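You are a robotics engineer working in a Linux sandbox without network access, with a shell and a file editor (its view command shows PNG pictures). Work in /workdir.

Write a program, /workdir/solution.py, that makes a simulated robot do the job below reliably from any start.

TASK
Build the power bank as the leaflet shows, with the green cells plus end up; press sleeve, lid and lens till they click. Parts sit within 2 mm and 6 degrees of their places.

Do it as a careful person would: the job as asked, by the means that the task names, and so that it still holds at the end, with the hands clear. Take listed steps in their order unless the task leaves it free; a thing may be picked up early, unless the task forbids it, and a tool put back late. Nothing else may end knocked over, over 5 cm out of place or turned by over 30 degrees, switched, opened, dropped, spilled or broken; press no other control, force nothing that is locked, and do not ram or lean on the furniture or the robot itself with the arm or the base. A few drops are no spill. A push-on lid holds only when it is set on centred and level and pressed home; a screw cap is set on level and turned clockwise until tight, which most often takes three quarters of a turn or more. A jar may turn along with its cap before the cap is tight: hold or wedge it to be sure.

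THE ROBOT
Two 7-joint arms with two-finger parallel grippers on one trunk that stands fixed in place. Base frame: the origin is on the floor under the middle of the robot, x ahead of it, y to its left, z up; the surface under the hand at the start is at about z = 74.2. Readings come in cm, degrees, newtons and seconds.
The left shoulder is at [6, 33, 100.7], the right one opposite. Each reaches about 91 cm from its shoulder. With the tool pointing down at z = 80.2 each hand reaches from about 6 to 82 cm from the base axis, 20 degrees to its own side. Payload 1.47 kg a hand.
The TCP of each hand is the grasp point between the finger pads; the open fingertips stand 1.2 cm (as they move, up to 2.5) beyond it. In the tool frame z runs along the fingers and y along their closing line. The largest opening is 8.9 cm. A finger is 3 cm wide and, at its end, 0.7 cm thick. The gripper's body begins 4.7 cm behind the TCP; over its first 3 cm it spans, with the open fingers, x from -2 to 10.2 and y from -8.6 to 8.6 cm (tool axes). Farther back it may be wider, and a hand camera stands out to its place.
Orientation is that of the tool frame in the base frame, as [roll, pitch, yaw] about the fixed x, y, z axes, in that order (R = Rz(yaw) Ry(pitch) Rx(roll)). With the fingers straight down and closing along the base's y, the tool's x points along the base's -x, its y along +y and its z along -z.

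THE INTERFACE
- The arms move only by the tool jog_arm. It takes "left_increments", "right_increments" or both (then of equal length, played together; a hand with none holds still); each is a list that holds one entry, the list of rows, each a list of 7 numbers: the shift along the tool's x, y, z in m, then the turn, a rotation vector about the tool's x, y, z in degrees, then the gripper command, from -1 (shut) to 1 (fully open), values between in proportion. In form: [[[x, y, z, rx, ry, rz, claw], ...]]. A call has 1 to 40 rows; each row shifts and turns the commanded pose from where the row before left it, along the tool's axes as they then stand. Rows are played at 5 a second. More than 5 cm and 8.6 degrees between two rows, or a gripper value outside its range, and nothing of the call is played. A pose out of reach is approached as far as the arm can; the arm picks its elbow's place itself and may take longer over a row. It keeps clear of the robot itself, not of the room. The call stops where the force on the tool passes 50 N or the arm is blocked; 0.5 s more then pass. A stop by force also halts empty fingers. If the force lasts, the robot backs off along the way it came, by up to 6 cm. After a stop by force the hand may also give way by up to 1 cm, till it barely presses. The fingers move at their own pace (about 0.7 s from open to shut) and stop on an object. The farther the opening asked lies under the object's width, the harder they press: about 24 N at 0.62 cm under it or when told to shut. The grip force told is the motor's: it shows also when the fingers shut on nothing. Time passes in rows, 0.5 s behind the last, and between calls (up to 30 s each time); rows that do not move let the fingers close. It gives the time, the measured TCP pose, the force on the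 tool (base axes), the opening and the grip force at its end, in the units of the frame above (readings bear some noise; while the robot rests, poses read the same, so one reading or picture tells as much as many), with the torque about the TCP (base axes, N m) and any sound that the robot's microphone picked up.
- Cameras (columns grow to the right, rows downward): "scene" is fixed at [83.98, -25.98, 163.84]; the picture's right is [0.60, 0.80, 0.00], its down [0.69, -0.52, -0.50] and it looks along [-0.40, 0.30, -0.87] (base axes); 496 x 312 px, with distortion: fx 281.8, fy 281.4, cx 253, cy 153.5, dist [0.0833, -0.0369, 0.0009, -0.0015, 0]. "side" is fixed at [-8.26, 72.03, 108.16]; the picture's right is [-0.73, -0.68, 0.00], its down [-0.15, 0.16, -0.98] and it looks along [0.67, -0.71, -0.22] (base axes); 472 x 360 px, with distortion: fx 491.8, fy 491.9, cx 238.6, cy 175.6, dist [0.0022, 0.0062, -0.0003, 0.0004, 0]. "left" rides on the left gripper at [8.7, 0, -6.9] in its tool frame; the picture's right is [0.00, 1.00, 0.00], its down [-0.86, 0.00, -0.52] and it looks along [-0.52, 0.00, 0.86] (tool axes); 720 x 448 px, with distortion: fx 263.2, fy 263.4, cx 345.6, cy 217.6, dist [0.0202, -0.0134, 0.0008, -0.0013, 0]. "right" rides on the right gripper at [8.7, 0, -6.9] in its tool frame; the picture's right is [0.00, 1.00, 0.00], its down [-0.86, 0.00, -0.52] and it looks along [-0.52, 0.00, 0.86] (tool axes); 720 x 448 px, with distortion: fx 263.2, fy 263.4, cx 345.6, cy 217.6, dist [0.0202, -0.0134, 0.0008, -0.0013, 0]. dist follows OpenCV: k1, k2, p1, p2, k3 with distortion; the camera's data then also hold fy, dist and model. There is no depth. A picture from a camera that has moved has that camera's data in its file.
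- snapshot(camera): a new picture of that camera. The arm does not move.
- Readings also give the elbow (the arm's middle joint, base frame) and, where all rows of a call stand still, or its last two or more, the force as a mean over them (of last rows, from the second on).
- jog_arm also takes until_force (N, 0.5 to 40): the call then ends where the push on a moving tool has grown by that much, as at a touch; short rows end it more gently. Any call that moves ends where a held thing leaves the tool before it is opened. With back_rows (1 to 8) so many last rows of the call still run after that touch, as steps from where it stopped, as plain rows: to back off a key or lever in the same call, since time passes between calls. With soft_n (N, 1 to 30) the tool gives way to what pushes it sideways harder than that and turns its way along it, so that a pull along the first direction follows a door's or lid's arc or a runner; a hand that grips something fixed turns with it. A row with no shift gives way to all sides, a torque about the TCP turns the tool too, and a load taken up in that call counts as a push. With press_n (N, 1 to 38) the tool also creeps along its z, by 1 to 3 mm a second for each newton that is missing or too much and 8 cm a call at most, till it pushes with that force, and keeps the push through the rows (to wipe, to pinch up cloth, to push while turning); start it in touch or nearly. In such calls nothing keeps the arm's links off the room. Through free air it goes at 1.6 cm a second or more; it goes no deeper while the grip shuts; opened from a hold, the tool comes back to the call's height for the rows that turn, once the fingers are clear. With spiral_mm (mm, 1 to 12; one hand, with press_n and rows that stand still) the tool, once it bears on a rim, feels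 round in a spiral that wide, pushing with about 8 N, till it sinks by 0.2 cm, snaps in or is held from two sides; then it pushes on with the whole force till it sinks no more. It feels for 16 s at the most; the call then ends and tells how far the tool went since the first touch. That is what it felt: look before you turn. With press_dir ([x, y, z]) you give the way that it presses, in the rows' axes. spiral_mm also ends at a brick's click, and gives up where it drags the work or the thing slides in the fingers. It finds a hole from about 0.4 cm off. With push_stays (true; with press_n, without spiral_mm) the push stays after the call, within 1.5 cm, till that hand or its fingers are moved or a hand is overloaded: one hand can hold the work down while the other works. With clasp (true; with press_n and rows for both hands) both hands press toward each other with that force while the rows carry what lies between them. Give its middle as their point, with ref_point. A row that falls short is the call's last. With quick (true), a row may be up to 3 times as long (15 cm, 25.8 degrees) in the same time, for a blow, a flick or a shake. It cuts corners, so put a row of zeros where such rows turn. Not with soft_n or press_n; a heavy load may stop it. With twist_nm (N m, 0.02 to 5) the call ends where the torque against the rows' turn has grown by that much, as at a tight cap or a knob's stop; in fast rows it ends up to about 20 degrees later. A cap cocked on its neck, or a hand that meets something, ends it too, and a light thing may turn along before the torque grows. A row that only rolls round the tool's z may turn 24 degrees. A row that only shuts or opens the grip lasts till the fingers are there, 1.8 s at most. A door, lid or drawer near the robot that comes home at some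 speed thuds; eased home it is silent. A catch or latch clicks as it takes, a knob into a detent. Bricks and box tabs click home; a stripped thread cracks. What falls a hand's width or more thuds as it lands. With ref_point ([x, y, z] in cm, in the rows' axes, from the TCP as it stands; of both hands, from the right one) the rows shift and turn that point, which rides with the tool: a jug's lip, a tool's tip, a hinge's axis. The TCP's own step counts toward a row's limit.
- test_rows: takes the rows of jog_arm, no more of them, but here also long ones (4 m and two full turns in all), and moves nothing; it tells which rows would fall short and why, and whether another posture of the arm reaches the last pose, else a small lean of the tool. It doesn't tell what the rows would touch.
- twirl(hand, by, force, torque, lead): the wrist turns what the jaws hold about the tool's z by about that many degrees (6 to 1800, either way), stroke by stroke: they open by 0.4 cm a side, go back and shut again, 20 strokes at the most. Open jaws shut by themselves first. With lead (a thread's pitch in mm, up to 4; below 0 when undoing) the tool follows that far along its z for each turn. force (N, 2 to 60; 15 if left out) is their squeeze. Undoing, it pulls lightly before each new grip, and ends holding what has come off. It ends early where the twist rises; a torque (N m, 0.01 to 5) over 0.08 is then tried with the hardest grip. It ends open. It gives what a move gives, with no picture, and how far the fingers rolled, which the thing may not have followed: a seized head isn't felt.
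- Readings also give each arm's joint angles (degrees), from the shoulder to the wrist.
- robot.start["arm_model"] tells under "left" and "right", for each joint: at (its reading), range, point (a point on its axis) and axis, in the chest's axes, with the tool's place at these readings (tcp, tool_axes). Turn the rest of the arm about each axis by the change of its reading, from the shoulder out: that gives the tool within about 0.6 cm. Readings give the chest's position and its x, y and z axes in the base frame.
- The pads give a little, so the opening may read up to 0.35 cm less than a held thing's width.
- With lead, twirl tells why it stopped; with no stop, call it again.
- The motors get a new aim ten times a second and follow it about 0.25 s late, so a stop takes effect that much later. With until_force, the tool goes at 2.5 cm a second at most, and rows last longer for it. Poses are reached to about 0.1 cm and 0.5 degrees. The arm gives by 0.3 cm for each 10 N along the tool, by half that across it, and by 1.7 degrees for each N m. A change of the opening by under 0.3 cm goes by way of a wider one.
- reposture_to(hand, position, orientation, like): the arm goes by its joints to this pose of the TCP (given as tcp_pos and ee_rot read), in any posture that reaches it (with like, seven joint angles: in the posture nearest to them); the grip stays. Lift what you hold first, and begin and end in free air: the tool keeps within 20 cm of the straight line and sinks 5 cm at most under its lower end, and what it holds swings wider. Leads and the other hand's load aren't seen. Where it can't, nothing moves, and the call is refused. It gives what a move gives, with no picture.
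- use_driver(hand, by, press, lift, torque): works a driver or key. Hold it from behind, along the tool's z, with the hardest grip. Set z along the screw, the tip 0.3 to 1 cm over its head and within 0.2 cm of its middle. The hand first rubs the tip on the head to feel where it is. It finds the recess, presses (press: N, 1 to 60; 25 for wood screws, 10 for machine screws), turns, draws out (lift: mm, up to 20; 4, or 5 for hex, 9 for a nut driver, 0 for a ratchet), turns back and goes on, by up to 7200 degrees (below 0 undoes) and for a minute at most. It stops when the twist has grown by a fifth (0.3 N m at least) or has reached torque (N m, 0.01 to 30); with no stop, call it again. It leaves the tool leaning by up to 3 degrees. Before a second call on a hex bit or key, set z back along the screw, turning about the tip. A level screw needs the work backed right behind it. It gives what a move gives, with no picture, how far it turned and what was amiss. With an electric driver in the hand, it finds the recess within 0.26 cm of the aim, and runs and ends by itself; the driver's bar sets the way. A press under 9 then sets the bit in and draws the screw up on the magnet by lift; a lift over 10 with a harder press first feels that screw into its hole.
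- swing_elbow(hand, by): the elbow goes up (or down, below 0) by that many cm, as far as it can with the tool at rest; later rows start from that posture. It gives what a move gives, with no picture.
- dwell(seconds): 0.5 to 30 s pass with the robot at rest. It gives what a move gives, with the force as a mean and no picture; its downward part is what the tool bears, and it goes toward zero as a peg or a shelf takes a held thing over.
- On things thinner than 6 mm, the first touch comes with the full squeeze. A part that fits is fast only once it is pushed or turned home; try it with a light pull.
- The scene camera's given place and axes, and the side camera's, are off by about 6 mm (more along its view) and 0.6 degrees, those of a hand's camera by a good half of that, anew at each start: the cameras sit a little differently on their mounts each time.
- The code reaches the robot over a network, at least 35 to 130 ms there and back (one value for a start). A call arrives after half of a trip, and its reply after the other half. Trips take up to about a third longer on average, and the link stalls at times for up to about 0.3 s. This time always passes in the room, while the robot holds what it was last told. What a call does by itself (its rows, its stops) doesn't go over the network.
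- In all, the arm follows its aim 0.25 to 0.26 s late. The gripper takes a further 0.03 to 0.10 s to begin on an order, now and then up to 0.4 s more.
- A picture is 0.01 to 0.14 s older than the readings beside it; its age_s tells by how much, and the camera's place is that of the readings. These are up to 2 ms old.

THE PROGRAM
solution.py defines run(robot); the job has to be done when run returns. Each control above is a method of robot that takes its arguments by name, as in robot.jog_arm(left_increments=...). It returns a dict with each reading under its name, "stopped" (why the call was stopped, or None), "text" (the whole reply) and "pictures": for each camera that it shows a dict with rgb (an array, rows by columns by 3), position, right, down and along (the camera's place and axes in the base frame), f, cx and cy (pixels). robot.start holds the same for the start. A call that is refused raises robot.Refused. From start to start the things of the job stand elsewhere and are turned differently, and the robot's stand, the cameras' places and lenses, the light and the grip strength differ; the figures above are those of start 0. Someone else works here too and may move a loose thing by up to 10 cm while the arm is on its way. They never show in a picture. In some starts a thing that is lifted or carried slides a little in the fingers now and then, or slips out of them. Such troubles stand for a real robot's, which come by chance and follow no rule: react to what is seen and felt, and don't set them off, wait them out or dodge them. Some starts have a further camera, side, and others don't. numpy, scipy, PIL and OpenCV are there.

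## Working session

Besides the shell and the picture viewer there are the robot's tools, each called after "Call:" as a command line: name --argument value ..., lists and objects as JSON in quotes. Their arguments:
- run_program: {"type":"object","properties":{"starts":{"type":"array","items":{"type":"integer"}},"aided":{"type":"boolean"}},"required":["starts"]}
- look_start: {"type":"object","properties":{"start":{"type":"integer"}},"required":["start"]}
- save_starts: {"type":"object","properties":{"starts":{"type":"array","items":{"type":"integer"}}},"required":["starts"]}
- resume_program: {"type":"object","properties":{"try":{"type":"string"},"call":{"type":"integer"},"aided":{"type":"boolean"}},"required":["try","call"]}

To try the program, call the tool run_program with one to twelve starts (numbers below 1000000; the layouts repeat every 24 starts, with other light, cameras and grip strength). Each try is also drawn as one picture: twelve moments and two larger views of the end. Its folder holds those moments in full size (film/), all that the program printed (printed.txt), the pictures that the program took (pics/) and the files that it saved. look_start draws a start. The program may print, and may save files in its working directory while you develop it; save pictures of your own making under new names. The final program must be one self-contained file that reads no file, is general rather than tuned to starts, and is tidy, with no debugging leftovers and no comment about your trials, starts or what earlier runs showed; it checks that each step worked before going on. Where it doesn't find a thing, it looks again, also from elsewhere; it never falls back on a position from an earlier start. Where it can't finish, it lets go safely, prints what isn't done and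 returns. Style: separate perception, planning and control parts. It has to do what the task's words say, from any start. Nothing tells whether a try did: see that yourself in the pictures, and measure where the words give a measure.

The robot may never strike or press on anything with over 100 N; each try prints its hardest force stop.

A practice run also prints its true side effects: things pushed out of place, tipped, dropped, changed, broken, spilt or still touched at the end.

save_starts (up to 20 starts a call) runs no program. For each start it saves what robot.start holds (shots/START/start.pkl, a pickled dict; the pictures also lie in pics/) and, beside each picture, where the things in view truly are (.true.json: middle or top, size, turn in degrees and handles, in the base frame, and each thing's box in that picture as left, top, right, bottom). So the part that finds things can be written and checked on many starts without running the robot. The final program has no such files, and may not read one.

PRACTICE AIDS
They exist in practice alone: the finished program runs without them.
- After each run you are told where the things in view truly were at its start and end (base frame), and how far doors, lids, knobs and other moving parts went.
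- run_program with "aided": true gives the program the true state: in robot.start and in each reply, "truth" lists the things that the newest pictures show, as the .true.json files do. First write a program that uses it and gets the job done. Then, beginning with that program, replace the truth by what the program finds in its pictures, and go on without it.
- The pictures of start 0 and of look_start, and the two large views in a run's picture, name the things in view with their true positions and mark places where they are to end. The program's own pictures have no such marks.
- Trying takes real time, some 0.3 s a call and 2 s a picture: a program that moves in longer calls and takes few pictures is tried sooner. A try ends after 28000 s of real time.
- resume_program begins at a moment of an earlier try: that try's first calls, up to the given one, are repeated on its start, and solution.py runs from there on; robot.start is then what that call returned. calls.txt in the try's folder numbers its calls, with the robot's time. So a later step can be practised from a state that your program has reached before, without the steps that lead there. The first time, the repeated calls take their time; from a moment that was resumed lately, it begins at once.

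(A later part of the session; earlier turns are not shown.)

View /workdir/dev/m.png

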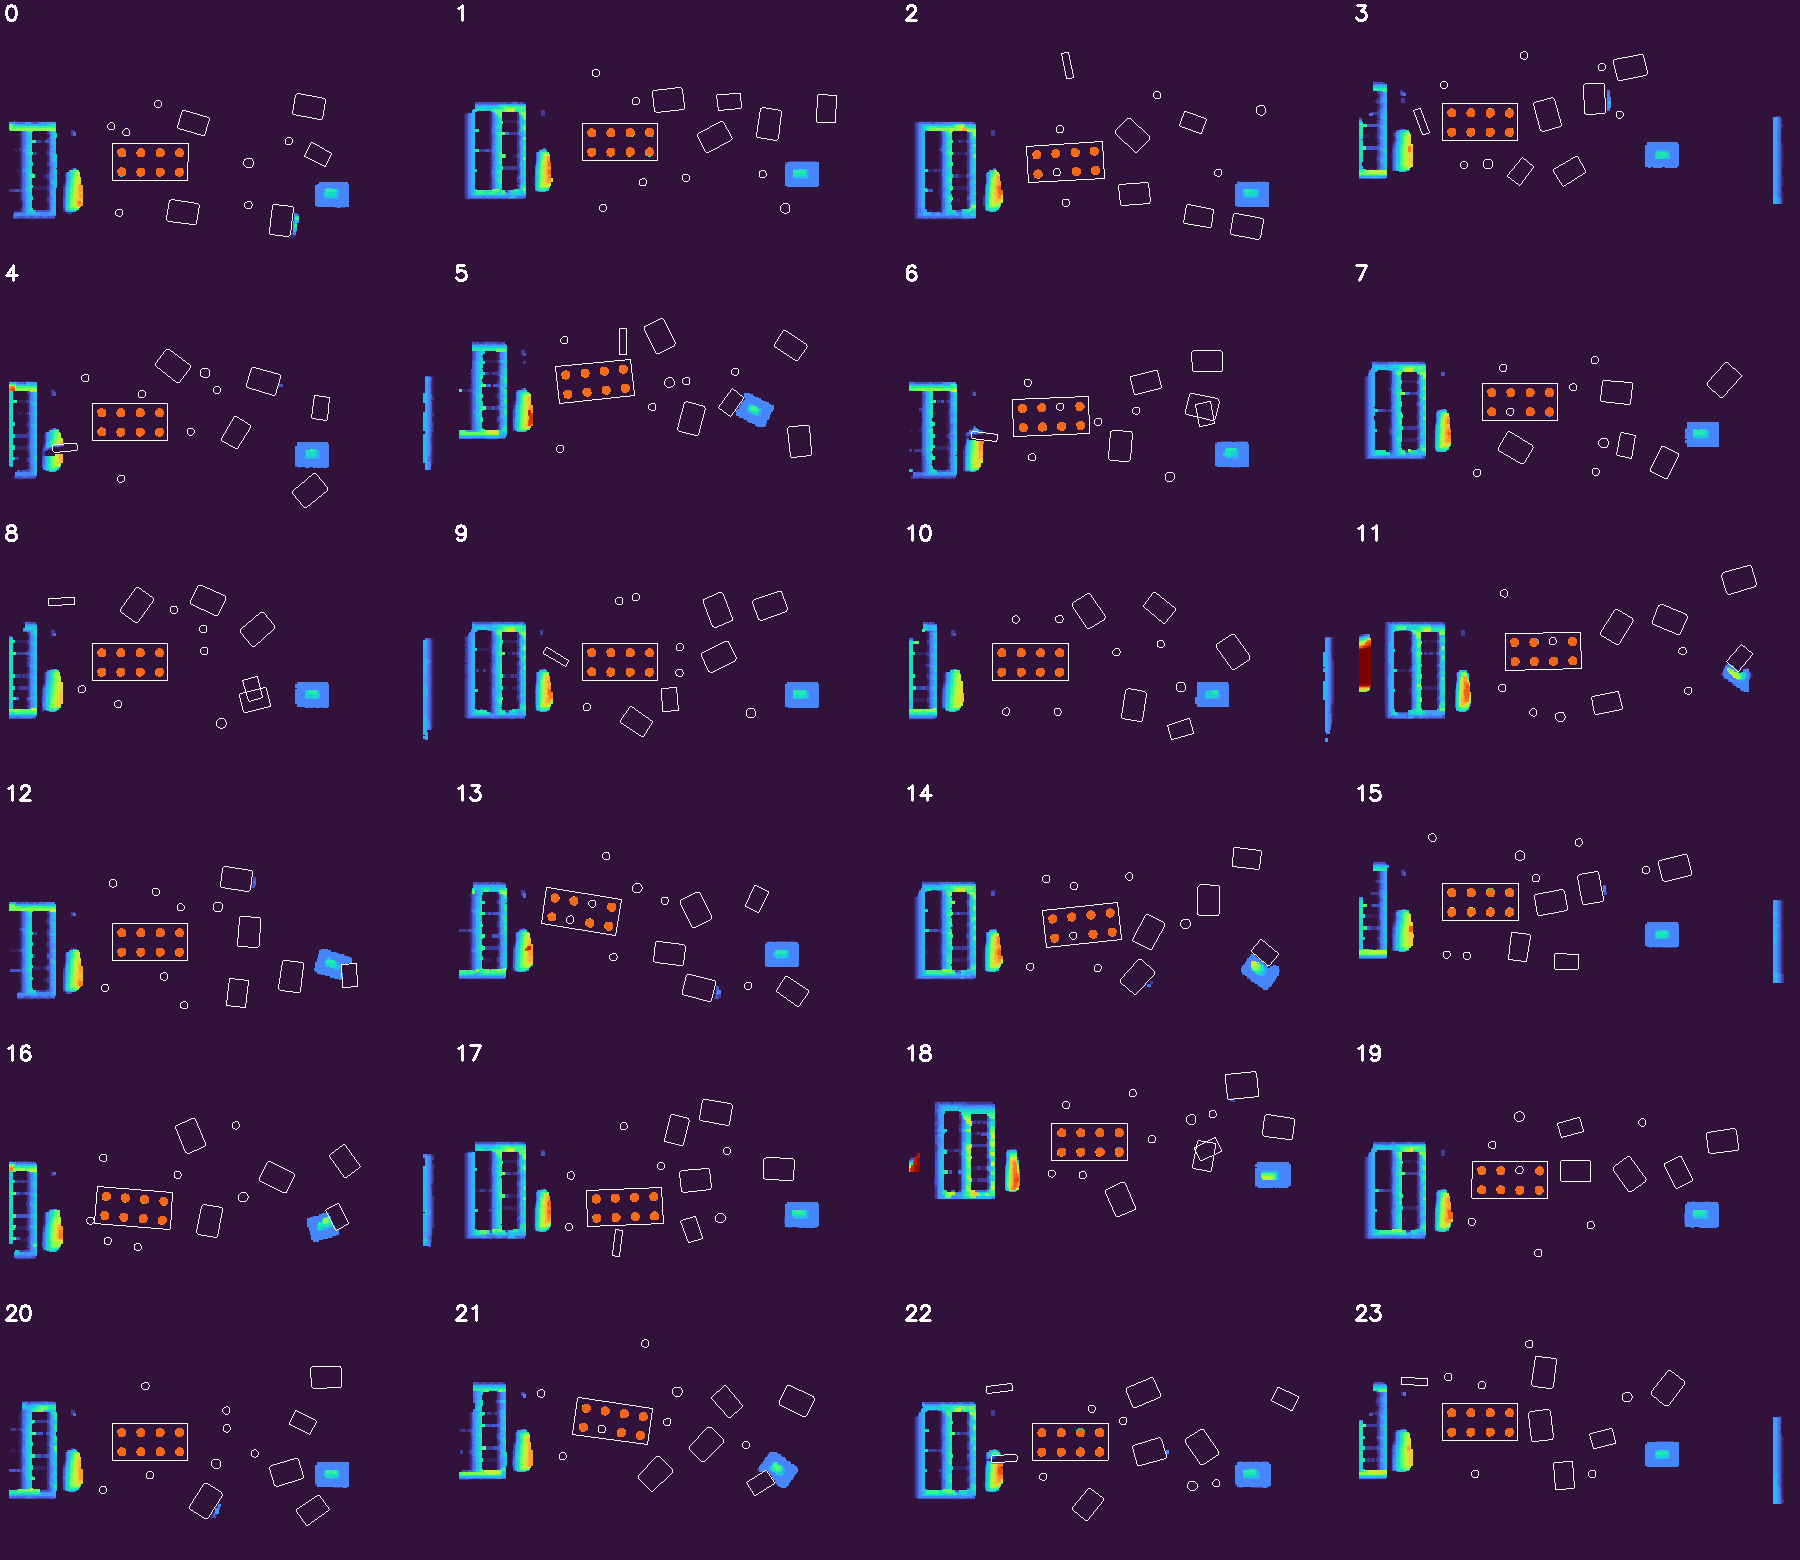

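```bash
cd /workdir; wc -l src/*.py dev/*.py; cat src/a_base.py src/b_hand.py src/c_shapes.py
```

```text
   107 src/a_base.py
    47 src/b_hand.py
   257 src/c_shapes.py
   239 src/d_view.py
   215 src/e_fit.py
   157 src/f_find.py
   152 src/g_scene.py
    61 dev/ba.py
    36 dev/ba2.py
    41 dev/collect.py
    30 dev/env.py
    25 dev/geo.py
    18 dev/gmeas.py
    21 dev/kin0.py
    53 dev/kin1.py
    40 dev/lib0.py
    70 dev/lib1.py
    31 dev/logs.py
     9 dev/mkcal.py
     8 dev/mont.py
    21 dev/orth.py
    18 dev/rec.py
    17 dev/rep.py
    10 dev/show.py
    10 dev/summ.py
    29 dev/t_avg.py
    22 dev/t_cal.py
    34 dev/t_col.py
    22 dev/t_crop.py
    15 dev/t_crop2.py
    26 dev/t_dim.py
    17 dev/t_dim2.py
    18 dev/t_find.py
    14 dev/t_lay.py
     4 dev/t_m.py
     7 dev/t_pol.py
    22 dev/t_scene.py
    10 dev/t_seed.py
     8 dev/t_vol.py
  1941 total
"""Builds the power bank of the leaflet: foot, six green cells, cap, board, sleeve, lid, lens.

The file has five parts: geometry, the shapes of the things, perception, planning and control.
Lengths are in cm and angles in degrees. A pose is a 4 x 4 matrix, in the base frame unless
its name says otherwise. A part's own frame lies in the middle of its underside, with x along
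its long side and its front towards -y.
"""
import copy
import itertools
from dataclasses import dataclass, field, replace

import cv2
import numpy as np
from scipy import ndimage
from scipy.spatial import ConvexHull
from scipy.spatial.transform import Rotation

# ======================================================================================
# Geometry
# ======================================================================================

GROUND = 74.2
BARE_TABLE = GROUND - 0.2
X, Y, Z = np.eye(3)


def shift(x=0.0, y=0.0, z=0.0):
    pose = np.eye(4)
    pose[:3, 3] = x, y, z
    return pose


def turn(axis, degrees):
    pose = np.eye(4)
    pose[:3, :3] = Rotation.from_rotvec(np.multiply(axis, degrees), degrees=True).as_matrix()
    return pose


def motion(steps):
    """The poses for rows of three shifts and a rotation vector in degrees."""
    steps = np.asarray(steps, float)
    poses = np.zeros(steps.shape[:-1] + (4, 4))
    poses[..., :3, :3] = Rotation.from_rotvec(steps[..., 3:], degrees=True).as_matrix()
    poses[..., :3, 3] = steps[..., :3]
    poses[..., 3, 3] = 1
    return poses


def step_of(pose):
    """The inverse of motion() for one pose."""
    return np.r_[pose[:3, 3], Rotation.from_matrix(pose[:3, :3]).as_rotvec(degrees=True)]


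def inverse(pose):
    return np.linalg.inv(pose)


def place(pose, points):
    """Points of the pose's frame in the outer frame; many poses give many sets of points."""
    return np.asarray(points) @ np.swapaxes(pose[..., :3, :3], -1, -2) + \
        (pose[..., None, :3, 3] if pose.ndim > 2 else pose[:3, 3])


def unit(vectors):
    vectors = np.asarray(vectors, float)
    return vectors / np.maximum(np.linalg.norm(vectors, axis=-1, keepdims=True), 1e-9)


def wrap(degrees):
    return (degrees + 180) % 360 - 180


def yaw_of(pose):
    return np.degrees(np.arctan2(pose[1, 0], pose[0, 0]))


def tilt_of(pose):
    return np.degrees(np.arccos(np.clip(pose[2, 2], -1, 1)))


def apart(a, b):
    """The distance of two poses as seen from above."""
    return float(np.linalg.norm(a[:2, 3] - b[:2, 3]))


def upon(face):
    """The turn that takes z into another direction."""
    axis = np.cross(Z, face)
    return turn(unit(axis) if axis.any() else X, np.degrees(np.arccos(np.clip(face[2], -1, 1))))


def standing(x, y, z, yaw=0.0):
    return shift(x, y, z) @ turn(Z, yaw)


def pointing_down(x, y, z, yaw, pitch=0.0, roll=0.0):
    """A tool pose. At yaw 0 the camera is on the robot's side; pitch lowers the camera."""
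    return standing(x, y, z, yaw) @ turn(Y, -pitch) @ turn(X, roll) @ np.diag([-1.0, 1, -1, 1])


def grid(*axes):
    return np.stack(np.meshgrid(*axes, indexing="ij"), -1)


def ramp(values, zero, one):
    return np.clip((values - zero) / (one - zero), 0, 1)


# ======================================================================================
# Shapes
# ======================================================================================

WIDE = 8.9
PAD = 1.5


def fingertip(opening):
    """How far the fingertips stand beyond the TCP: they swing on links as they open."""
    return np.sqrt(5.5 ** 2 - (opening / 2 - 0.885) ** 2) - 3.0


def block(near, far, spacing):
    """Points on the skin of a solid between two rectangles (x0, x1, y0, y1, z)."""
    near, far = np.array(near, float), np.array(far, float)
    spans = [max(r[1] - r[0] for r in (near, far)), max(r[3] - r[2] for r in (near, far)),
             np.abs(far - near).max()]
    shares = grid(*(np.linspace(0, 1, int(np.ceil(span / spacing)) + 1) for span in spans))
    shares = shares[((shares == 0) | (shares == 1)).any(-1)]
    r = near + shares[:, 2:] * (far - near)
    return np.c_[r[:, 0] + shares[:, 0] * (r[:, 1] - r[:, 0]),
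                 r[:, 2] + shares[:, 1] * (r[:, 3] - r[:, 2]), r[:, 4]]


def finger_pieces(opening):
    """Both fingers with their links, as convex clouds of points in the tool frame."""
    y, tip = opening / 2, fingertip(opening)
    out, back = 5.5 + 0.37 * opening, -3.6 - 0.33 * opening
    one = [block((-PAD, PAD, y, y + 0.7, tip), (-PAD, PAD, y, y + 0.8, tip - 4.6), 0.5),
           block((-0.9, 0.9, y + 0.7, y + 1.4, tip - 0.9),
                 (-0.9, 0.9, y + 0.7, y + 1.4, tip - 4.6), 0.7),
           block((-1.45, 1.45, y + 0.2, y + 1.7, tip - 4.0),
                 (-1.45, 1.45, min(y, 3.0), out, back), 0.9),
           block((-0.8, 0.8, 4.0, out, back), (-0.8, 0.8, 4.0, 5.5, back - 3), 1.0)]
    return one + [piece * [1, -1, 1] for piece in one]


PALM = block((-2.0, 2.6, -4.6, 4.6, -4.4), (-2.3, 3.1, -5.4, 5.4, -6.0), 1.0)
HAND_BACK = np.vstack([
    block((-2.3, 3.1, -5.4, 5.4, -6.0), (-3.8, 3.9, -4.8, 4.8, -17.0), 1.3),
    block((-5.7, -3.2, -1.8, 1.8, -7.7), (-5.7, -3.2, -1.8, 1.8, -12.5), 1.0),
    block((7.4, 11.2, -1.6, 1.6, -6.0), (7.4, 11.2, -1.6, 1.6, -10.0), 1.0),
    block((7.0, 8.5, -0.6, 0.6, -8.2), (3.5, 4.5, -0.6, 0.6, -11.5), 1.0),
    block((-5.0, 5.0, -5.0, 5.0, -17.0), (-9.0, 9.0, -9.0, 9.0, -27.0), 2.5)])

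# Colours of faces that look up, in a picture that is scaled to give the mat its own colour.
PALETTE = {"mat": (70, 115, 90), "white": (200, 200, 190), "metal": (160, 160, 160),
           "grey": (60, 60, 60), "black": (15, 15, 15), "green": (85, 185, 90),
           "pcb": (42, 100, 58), "yellow": (200, 140, 35), "orange": (185, 90, 40),
           "blue": (40, 65, 125)}
COLOURS = list(PALETTE)


@dataclass(frozen=True)
class Prism:
    """An upright solid with rounded corners, or a hollow; `on` is the colour around it."""
    x: float
    y: float
    half_x: float
    half_y: float
    corner: float
    bottom: float
    top: float
    colour: str
    on: str = "mat"
    hollow: bool = False

    def moved(self, x, y, z):
        return replace(self, x=self.x + x, y=self.y + y, bottom=self.bottom + z, top=self.top + z)

    def covers(self, x, y):
        dx = np.maximum(np.abs(x - self.x) - self.half_x + self.corner, 0)
        dy = np.maximum(np.abs(y - self.y) - self.half_y + self.corner, 0)
        return dx * dx + dy * dy <= self.corner ** 2

    def centre_of_corner(self, outward):
        core = np.array([self.half_x, self.half_y]) - self.corner
        return np.array([self.x, self.y]) + np.sign(outward) * core

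    def outline(self, spacing=0.22):
        """Points round the prism as seen from above, and their outward directions."""
        count = 4 * int(np.pi * self.corner / 2 / spacing + 0.45)
        angles = (np.arange(count) + 0.5) * 2 * np.pi / max(count, 1)
        outward = np.c_[np.cos(angles), np.sin(angles)]
        points = [self.centre_of_corner(outward) + self.corner * outward]
        normals = [outward]
        half = np.array([self.half_x, self.half_y])
        for axis, sign in itertools.product((0, 1), (1, -1)):
            straight = half[1 - axis] - self.corner
            along = np.linspace(-straight, straight, int(2 * straight / spacing) + 2)[1:-1]
            normal = sign * np.eye(2)[axis]
            points.append([self.x, self.y] + normal * half + np.outer(along, np.eye(2)[1 - axis]))
            normals.append(np.tile(normal, (len(along), 1)))
        return np.vstack(points), np.vstack(normals)


def disc(x, y, radius, bottom, top, colour, on="mat", hollow=False):
    return Prism(x, y, radius, radius, radius, bottom, top, colour, on, hollow)


UPRIGHT, ON_SIDE, ON_END, OVERTURNED = np.eye(4), turn(X, 90), turn(Y, 90), turn(X, 180)


class Shape:
    """What a part looks like from any side, and the room it takes.

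    `mark` is the place of a triangle on its front; `rests` are the attitudes and the heights
    over the mat in which it is looked for.
    """

    CELL = 0.05

    def __init__(self, name, prisms, mark=None, rests=((UPRIGHT, 0),)):
        self.name, self.prisms, self.mark, self.rests = name, prisms, mark, rests
        self.colour = COLOURS.index(prisms[0].colour)
        self.round = all(p.x == p.y == 0 and p.corner == p.half_x for p in prisms)
        self.twofold = abs(sum(p.y for p in prisms)) < 0.01
        self.half = np.max([(abs(p.x) + p.half_x, abs(p.y) + p.half_y) for p in prisms], 0)
        self.height = max(p.top for p in prisms)
        self.middle = Z * self.height / 2
        self.radius = np.linalg.norm([*self.half, self.height / 2])
        self.origin = -np.r_[self.half, 0] - 3.5 * self.CELL
        x, y, z = (np.arange(low, high + 0.2, self.CELL)
                   for low, high in zip(self.origin, [*self.half, self.height]))
        self.voxels = np.zeros((len(x), len(y), len(z)), np.uint8)
        for p in prisms:
            layers = self.voxels[:, :, slice(*np.searchsorted(z, [p.bottom, p.top + p.hollow / 10]))]
            layers[p.covers(x[:, None], y)] = 0 if p.hollow else COLOURS.index(p.colour) + 1
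        solid = self.voxels > 0
        where = np.argwhere(solid & ~ndimage.binary_erosion(solid))
        where = where[where.sum(1) % 3 == 0]
        self.skin = self.origin + where * self.CELL
        self.skin_colours = self.voxels[tuple(where.T)] - 1
        self.cloud = self.skin[np.unique(where // 5, axis=0, return_index=True)[1]]
        self.hull = self.skin[ConvexHull(self.skin).vertices]
        self.templates = {}

    def contains(self, points):
        index = np.rint((points - self.origin) / self.CELL).astype(int)
        index = np.clip(index, 0, np.array(self.voxels.shape) - 1)
        return self.voxels[index[..., 0], index[..., 1], index[..., 2]] > 0

    def resting(self, attitude, lift=0.0):
        """The pose in which it lies on the mat in that attitude, its middle over the origin."""
        turned = attitude @ shift(*-self.middle)
        return shift(z=GROUND + lift - place(turned, self.hull)[:, 2].min()) @ turned

    def face_up(self, pose):
        """The direction, in its own frame, that is upward in the rest nearest to a pose."""
        up = pose[2, :3]
        if self.round and abs(up[2]) < 0.7:
            return unit(up * [1, 1, 0])
        return np.where(np.arange(3) == np.abs(up).argmax(), np.sign(up), 0)

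    def template(self, towards):
        """Points seen from a direction, and their colours (-1 for those beside the part)."""
        towards = tuple(np.rint(4 * unit(towards)).astype(int))
        if towards not in self.templates:
            ahead = unit(towards)
            right = unit(np.cross(ahead, [0.31, 0.17, 0.05]))
            cell = 0.15
            size = int(2 * self.radius / cell) + 12
            order = np.argsort(self.skin @ ahead)
            basis = np.array([right, np.cross(ahead, right)])
            at = np.rint((self.skin[order] - self.middle) @ basis.T / cell).astype(int) + size // 2
            nearest = np.full((size, size), -1)
            nearest[at[:, 0], at[:, 1]] = order
            gap, source = ndimage.distance_transform_edt(nearest < 0, return_indices=True)
            offset = np.moveaxis(np.indices((size, size)) - source, 0, -1) * cell
            chosen = nearest[source[0], source[1]]
            points = self.skin[chosen] + offset @ basis
            colours = np.where(gap == 0, self.skin_colours[chosen].astype(int), -1)
            inner = ndimage.binary_erosion(nearest >= 0)
            rim = inner & ~ndimage.binary_erosion(inner, iterations=3)
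            groups = [((gap > 0.9) & (gap < 3), -1)]
            groups += [(zone & (colours == colour), colour) for colour in range(len(COLOURS))
                       for zone in (rim, inner & ~rim)]
            rows = []
            for group, colour in groups:
                if group.sum() > 3:
                    count = int(min(group.sum(), 2.6 * np.sqrt(group.sum())))
                    rows.append(np.c_[np.random.default_rng(0).permutation(points[group])[:count],
                                      np.full(count, colour)])
            rows = np.vstack(rows)
            self.templates[towards] = rows[:, :3], rows[:, 3].astype(int)
        return self.templates[towards]

    def probes(self, rest):
        """Points that show from above and aslant in a rest, by their colour; and a ring round."""
        ways = [Z, 1.3 * Z + X, 1.3 * Z - X, 1.3 * Z + Y, 1.3 * Z - Y]
        templates = [self.template(way @ rest[:3, :3]) for way in ways]
        points, colours = (np.concatenate(column) for column in zip(*templates))
        random = np.random.default_rng(0)
        groups = {colour: random.permutation(points[colours == colour])[
            :int(2.5 * np.sqrt((colours == colour).sum()))] for colour in set(colours) - {-1}}
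        ring = templates[0][0][templates[0][1] < 0]
        nearest = self.cloud[np.linalg.norm(ring[:, None] - self.cloud, axis=-1).argmin(1)]
        away = (ring - nearest) @ rest[:3, :3].T * [1, 1, 0]
        return groups, ring + 0.5 * unit(away) @ rest[:3, :3]

    def edges(self, eye):
        """The edges that show from a place.

        Returns points, tangents, outward directions, the normals of the faces within, the
        prisms' numbers, and whether the prism's own wall shows beyond the edge.
        """
        rows = []
        for number, p in enumerate(self.prisms):
            if p.colour == p.on:
                continue
            flat, normal = p.outline()
            outward = np.c_[normal, 0 * normal[:, 0]]
            tall = p.top - p.bottom > 0.3 and not p.hollow
            front = (((eye[:2] - flat) * normal).sum(1) > 0) & tall
            for level, up in ((p.top, Z), (p.bottom, -Z))[:1 + tall]:
                points = np.c_[flat, np.full(len(flat), level)]
                face, axial = (eye - points[0]) @ up > 0, np.tile(up, (len(flat), 1))
                wall = (unit(eye - points) * outward).sum(1) * (p.top - p.bottom) > 0.2
                probes = points + 0.08 * (outward * (-1 if p.hollow else 1) + (up if face else Z))
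                rows.append(np.c_[points, np.cross(Z, outward), outward if face else axial,
                                  axial if face else outward, probes, np.full(len(flat), number),
                                  front & face][~front | wall & (p.half_x > 1) if face else front])
            to_eye = eye[:2] - [p.x, p.y]
            if p.top - p.bottom > 1.2 and not p.hollow and np.linalg.norm(to_eye) > 2 * p.half_x:
                levels = np.arange(p.bottom + 0.3, p.top - 0.2, 0.25)
                for sign in (1, -1):
                    centre = p.centre_of_corner(sign * np.array([-to_eye[1], to_eye[0]]))
                    line = eye[:2] - centre
                    angle = np.arctan2(line[1], line[0]) + \
                        sign * np.arccos(p.corner / np.linalg.norm(line))
                    out = np.array([np.cos(angle), np.sin(angle), 0])
                    rows += [[np.r_[point, Z, out, out, point + 0.08 * out, number, 0]]
                             for point in np.r_[centre, 0] + p.corner * out + np.outer(levels, Z)]
        rows = np.vstack(rows)
        probes = rows[:, 12:15]
        march = probes + unit(eye - probes) * np.arange(0, 2 * self.radius, 0.1)[:, None, None]
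        rows = rows[~self.contains(march).any(0)]
        return *np.split(rows[:, :12], 4, axis=1), rows[:, 15].astype(int), rows[:, 16] > 0


HOLES = [(x, y) for y in (1.1, -1.1) for x in (-2.2, 0.0, 2.2)]
FOOT = Shape("foot", [Prism(0, 0, 3.5, 2.4, 0.45, 0, 3.6, "black"),
                      Prism(0, 0, 3.8, 2.7, 0.7, 0.1, 0.75, "black"),
                      Prism(0, 0, 3.45, 2.35, 0.45, 3.5, 3.6, "grey", "grey")]
             + [disc(x, y, 0.96, 0.75, 3.55, "black", "grey", True) for x, y in HOLES]
             + [disc(x, y, 0.49, 0.7, 0.85, "metal", "black") for x, y in HOLES],
             mark=(0, -2.4, 1.9))
CELL = Shape("green cell", [disc(0, 0, 0.9, 0, 6.45, "green"),
                            disc(0, 0, 0.68, 6.4, 6.47, "white", "green")],
             rests=[(UPRIGHT, 0), (ON_END, -0.1), (turn(Y, 62), -0.1)])
CELL_PACK = Shape("cells", [prism.moved(x, y, 0) for x, y in HOLES for prism in CELL.prisms])
CAP = Shape("cap", [Prism(0, 0, 3.5, 2.4, 0.45, 0, 1.08, "yellow"),
                    Prism(0, 0, 3.15, 2.15, 0.1, 1.08, 1.35, "yellow", "yellow"),
                    Prism(0, 0, 3.0, 2.0, 0.1, 1.08, 1.35, "yellow", "yellow", True)]
            + [Prism(0, y, 2.6, 0.35, 0.03, 1.0, 1.1, "metal", "yellow") for y in (-1.1, 1.1)])
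BOARD = Shape("board", [Prism(0, 0, 2.93, 1.93, 0.2, 0, 0.1, "pcb"),
                        disc(0, 0.8, 0.52, 0.1, 0.27, "white", "pcb"),
                        disc(0, 0.8, 0.22, 0.2, 0.29, "yellow", "white"),
                        Prism(-2.0, 0.89, 0.63, 0.63, 0.2, 0.1, 0.61, "grey", "pcb"),
                        disc(2.1, 0.9, 0.37, 0.1, 0.88, "blue", "pcb")]
              + [Prism(x, -1.03, 0.71, 0.37, 0.05, bottom, top, colour, "pcb")
                 for x in (-1.6, 1.6)
                 for bottom, top, colour in ((0.1, 1.2, "pcb"), (1.2, 1.29, "metal"))],
              rests=[(UPRIGHT, 0), (UPRIGHT, 0.6), (UPRIGHT, 1.2)])
SLEEVE = Shape("sleeve", [Prism(0, 0, 3.8, 2.7, 0.7, 0, 7.7, "blue"),
                          Prism(0, 0, 3.54, 2.44, 0.5, 0, 7.7, "black", "blue", True)],
               mark=(0, -2.7, 1.2), rests=[(UPRIGHT, 0), (ON_SIDE, 0), (ON_END, 0)])
LID = Shape("lid", [Prism(0, 0, 3.82, 2.72, 0.72, 0.3, 1.0, "white"),
                    Prism(0, 0, 3.5, 2.4, 0.45, 0, 0.3, "white", "white"),
                    disc(0, 0.8, 0.9, 0, 1.0, "black", "white", True)]
            + [Prism(x, -1.0, 0.71, 0.36, 0.03, 0, 1.0, "black", "white", True)
               for x in (-1.6, 1.6)])
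LENS = Shape("lens", [disc(0, 0, 1.2, 0.6, 1.43, "orange"), disc(0, 0, 0.88, 0, 0.6, "orange"),
                      disc(0, 0, 0.93, 1.35, 1.44, "metal", "orange")])

RACK_HOLES = [(x, y) for x in (-7.2, -2.4, 2.4, 7.2) for y in (-2.4, 2.4)]
RACK = Shape("rack", [Prism(0, 0, 9.5, 4.6, 0.1, 0, 2.3, "white")]
             + [disc(x, y, 0.98, 0.5, 2.3, "grey", "white", True) for x, y in RACK_HOLES])


@dataclass(frozen=True)
class Step:
    """One part's place in the foot's frame, and how it gets there.

    From `entry` over its seat it can meet the other parts. It is let go `drop` over its seat,
    or else pressed down with `force`.
    """
    shape: Shape
    seat: tuple
    entry: float
    force: float = 5.0
    drop: float = 0.0
    clicks: bool = False


STEPS = [Step(FOOT, (0, 0, 0), 0),
         *(Step(CELL, (x, y, 0.75), 6.5, drop=1.6) for x, y in HOLES),
         Step(CAP, (0, 0, 6.5), 0.75),
         Step(BOARD, (0, 0, 7.6), 0.3),
         Step(SLEEVE, (0, 0, 0.8), 8.1, force=16, clicks=True),
         Step(LID, (0, 0, 8.2), 0.7, force=22, clicks=True),
         Step(LENS, (0, 0.8, 8.6), 0.6, force=12, clicks=True)]
```

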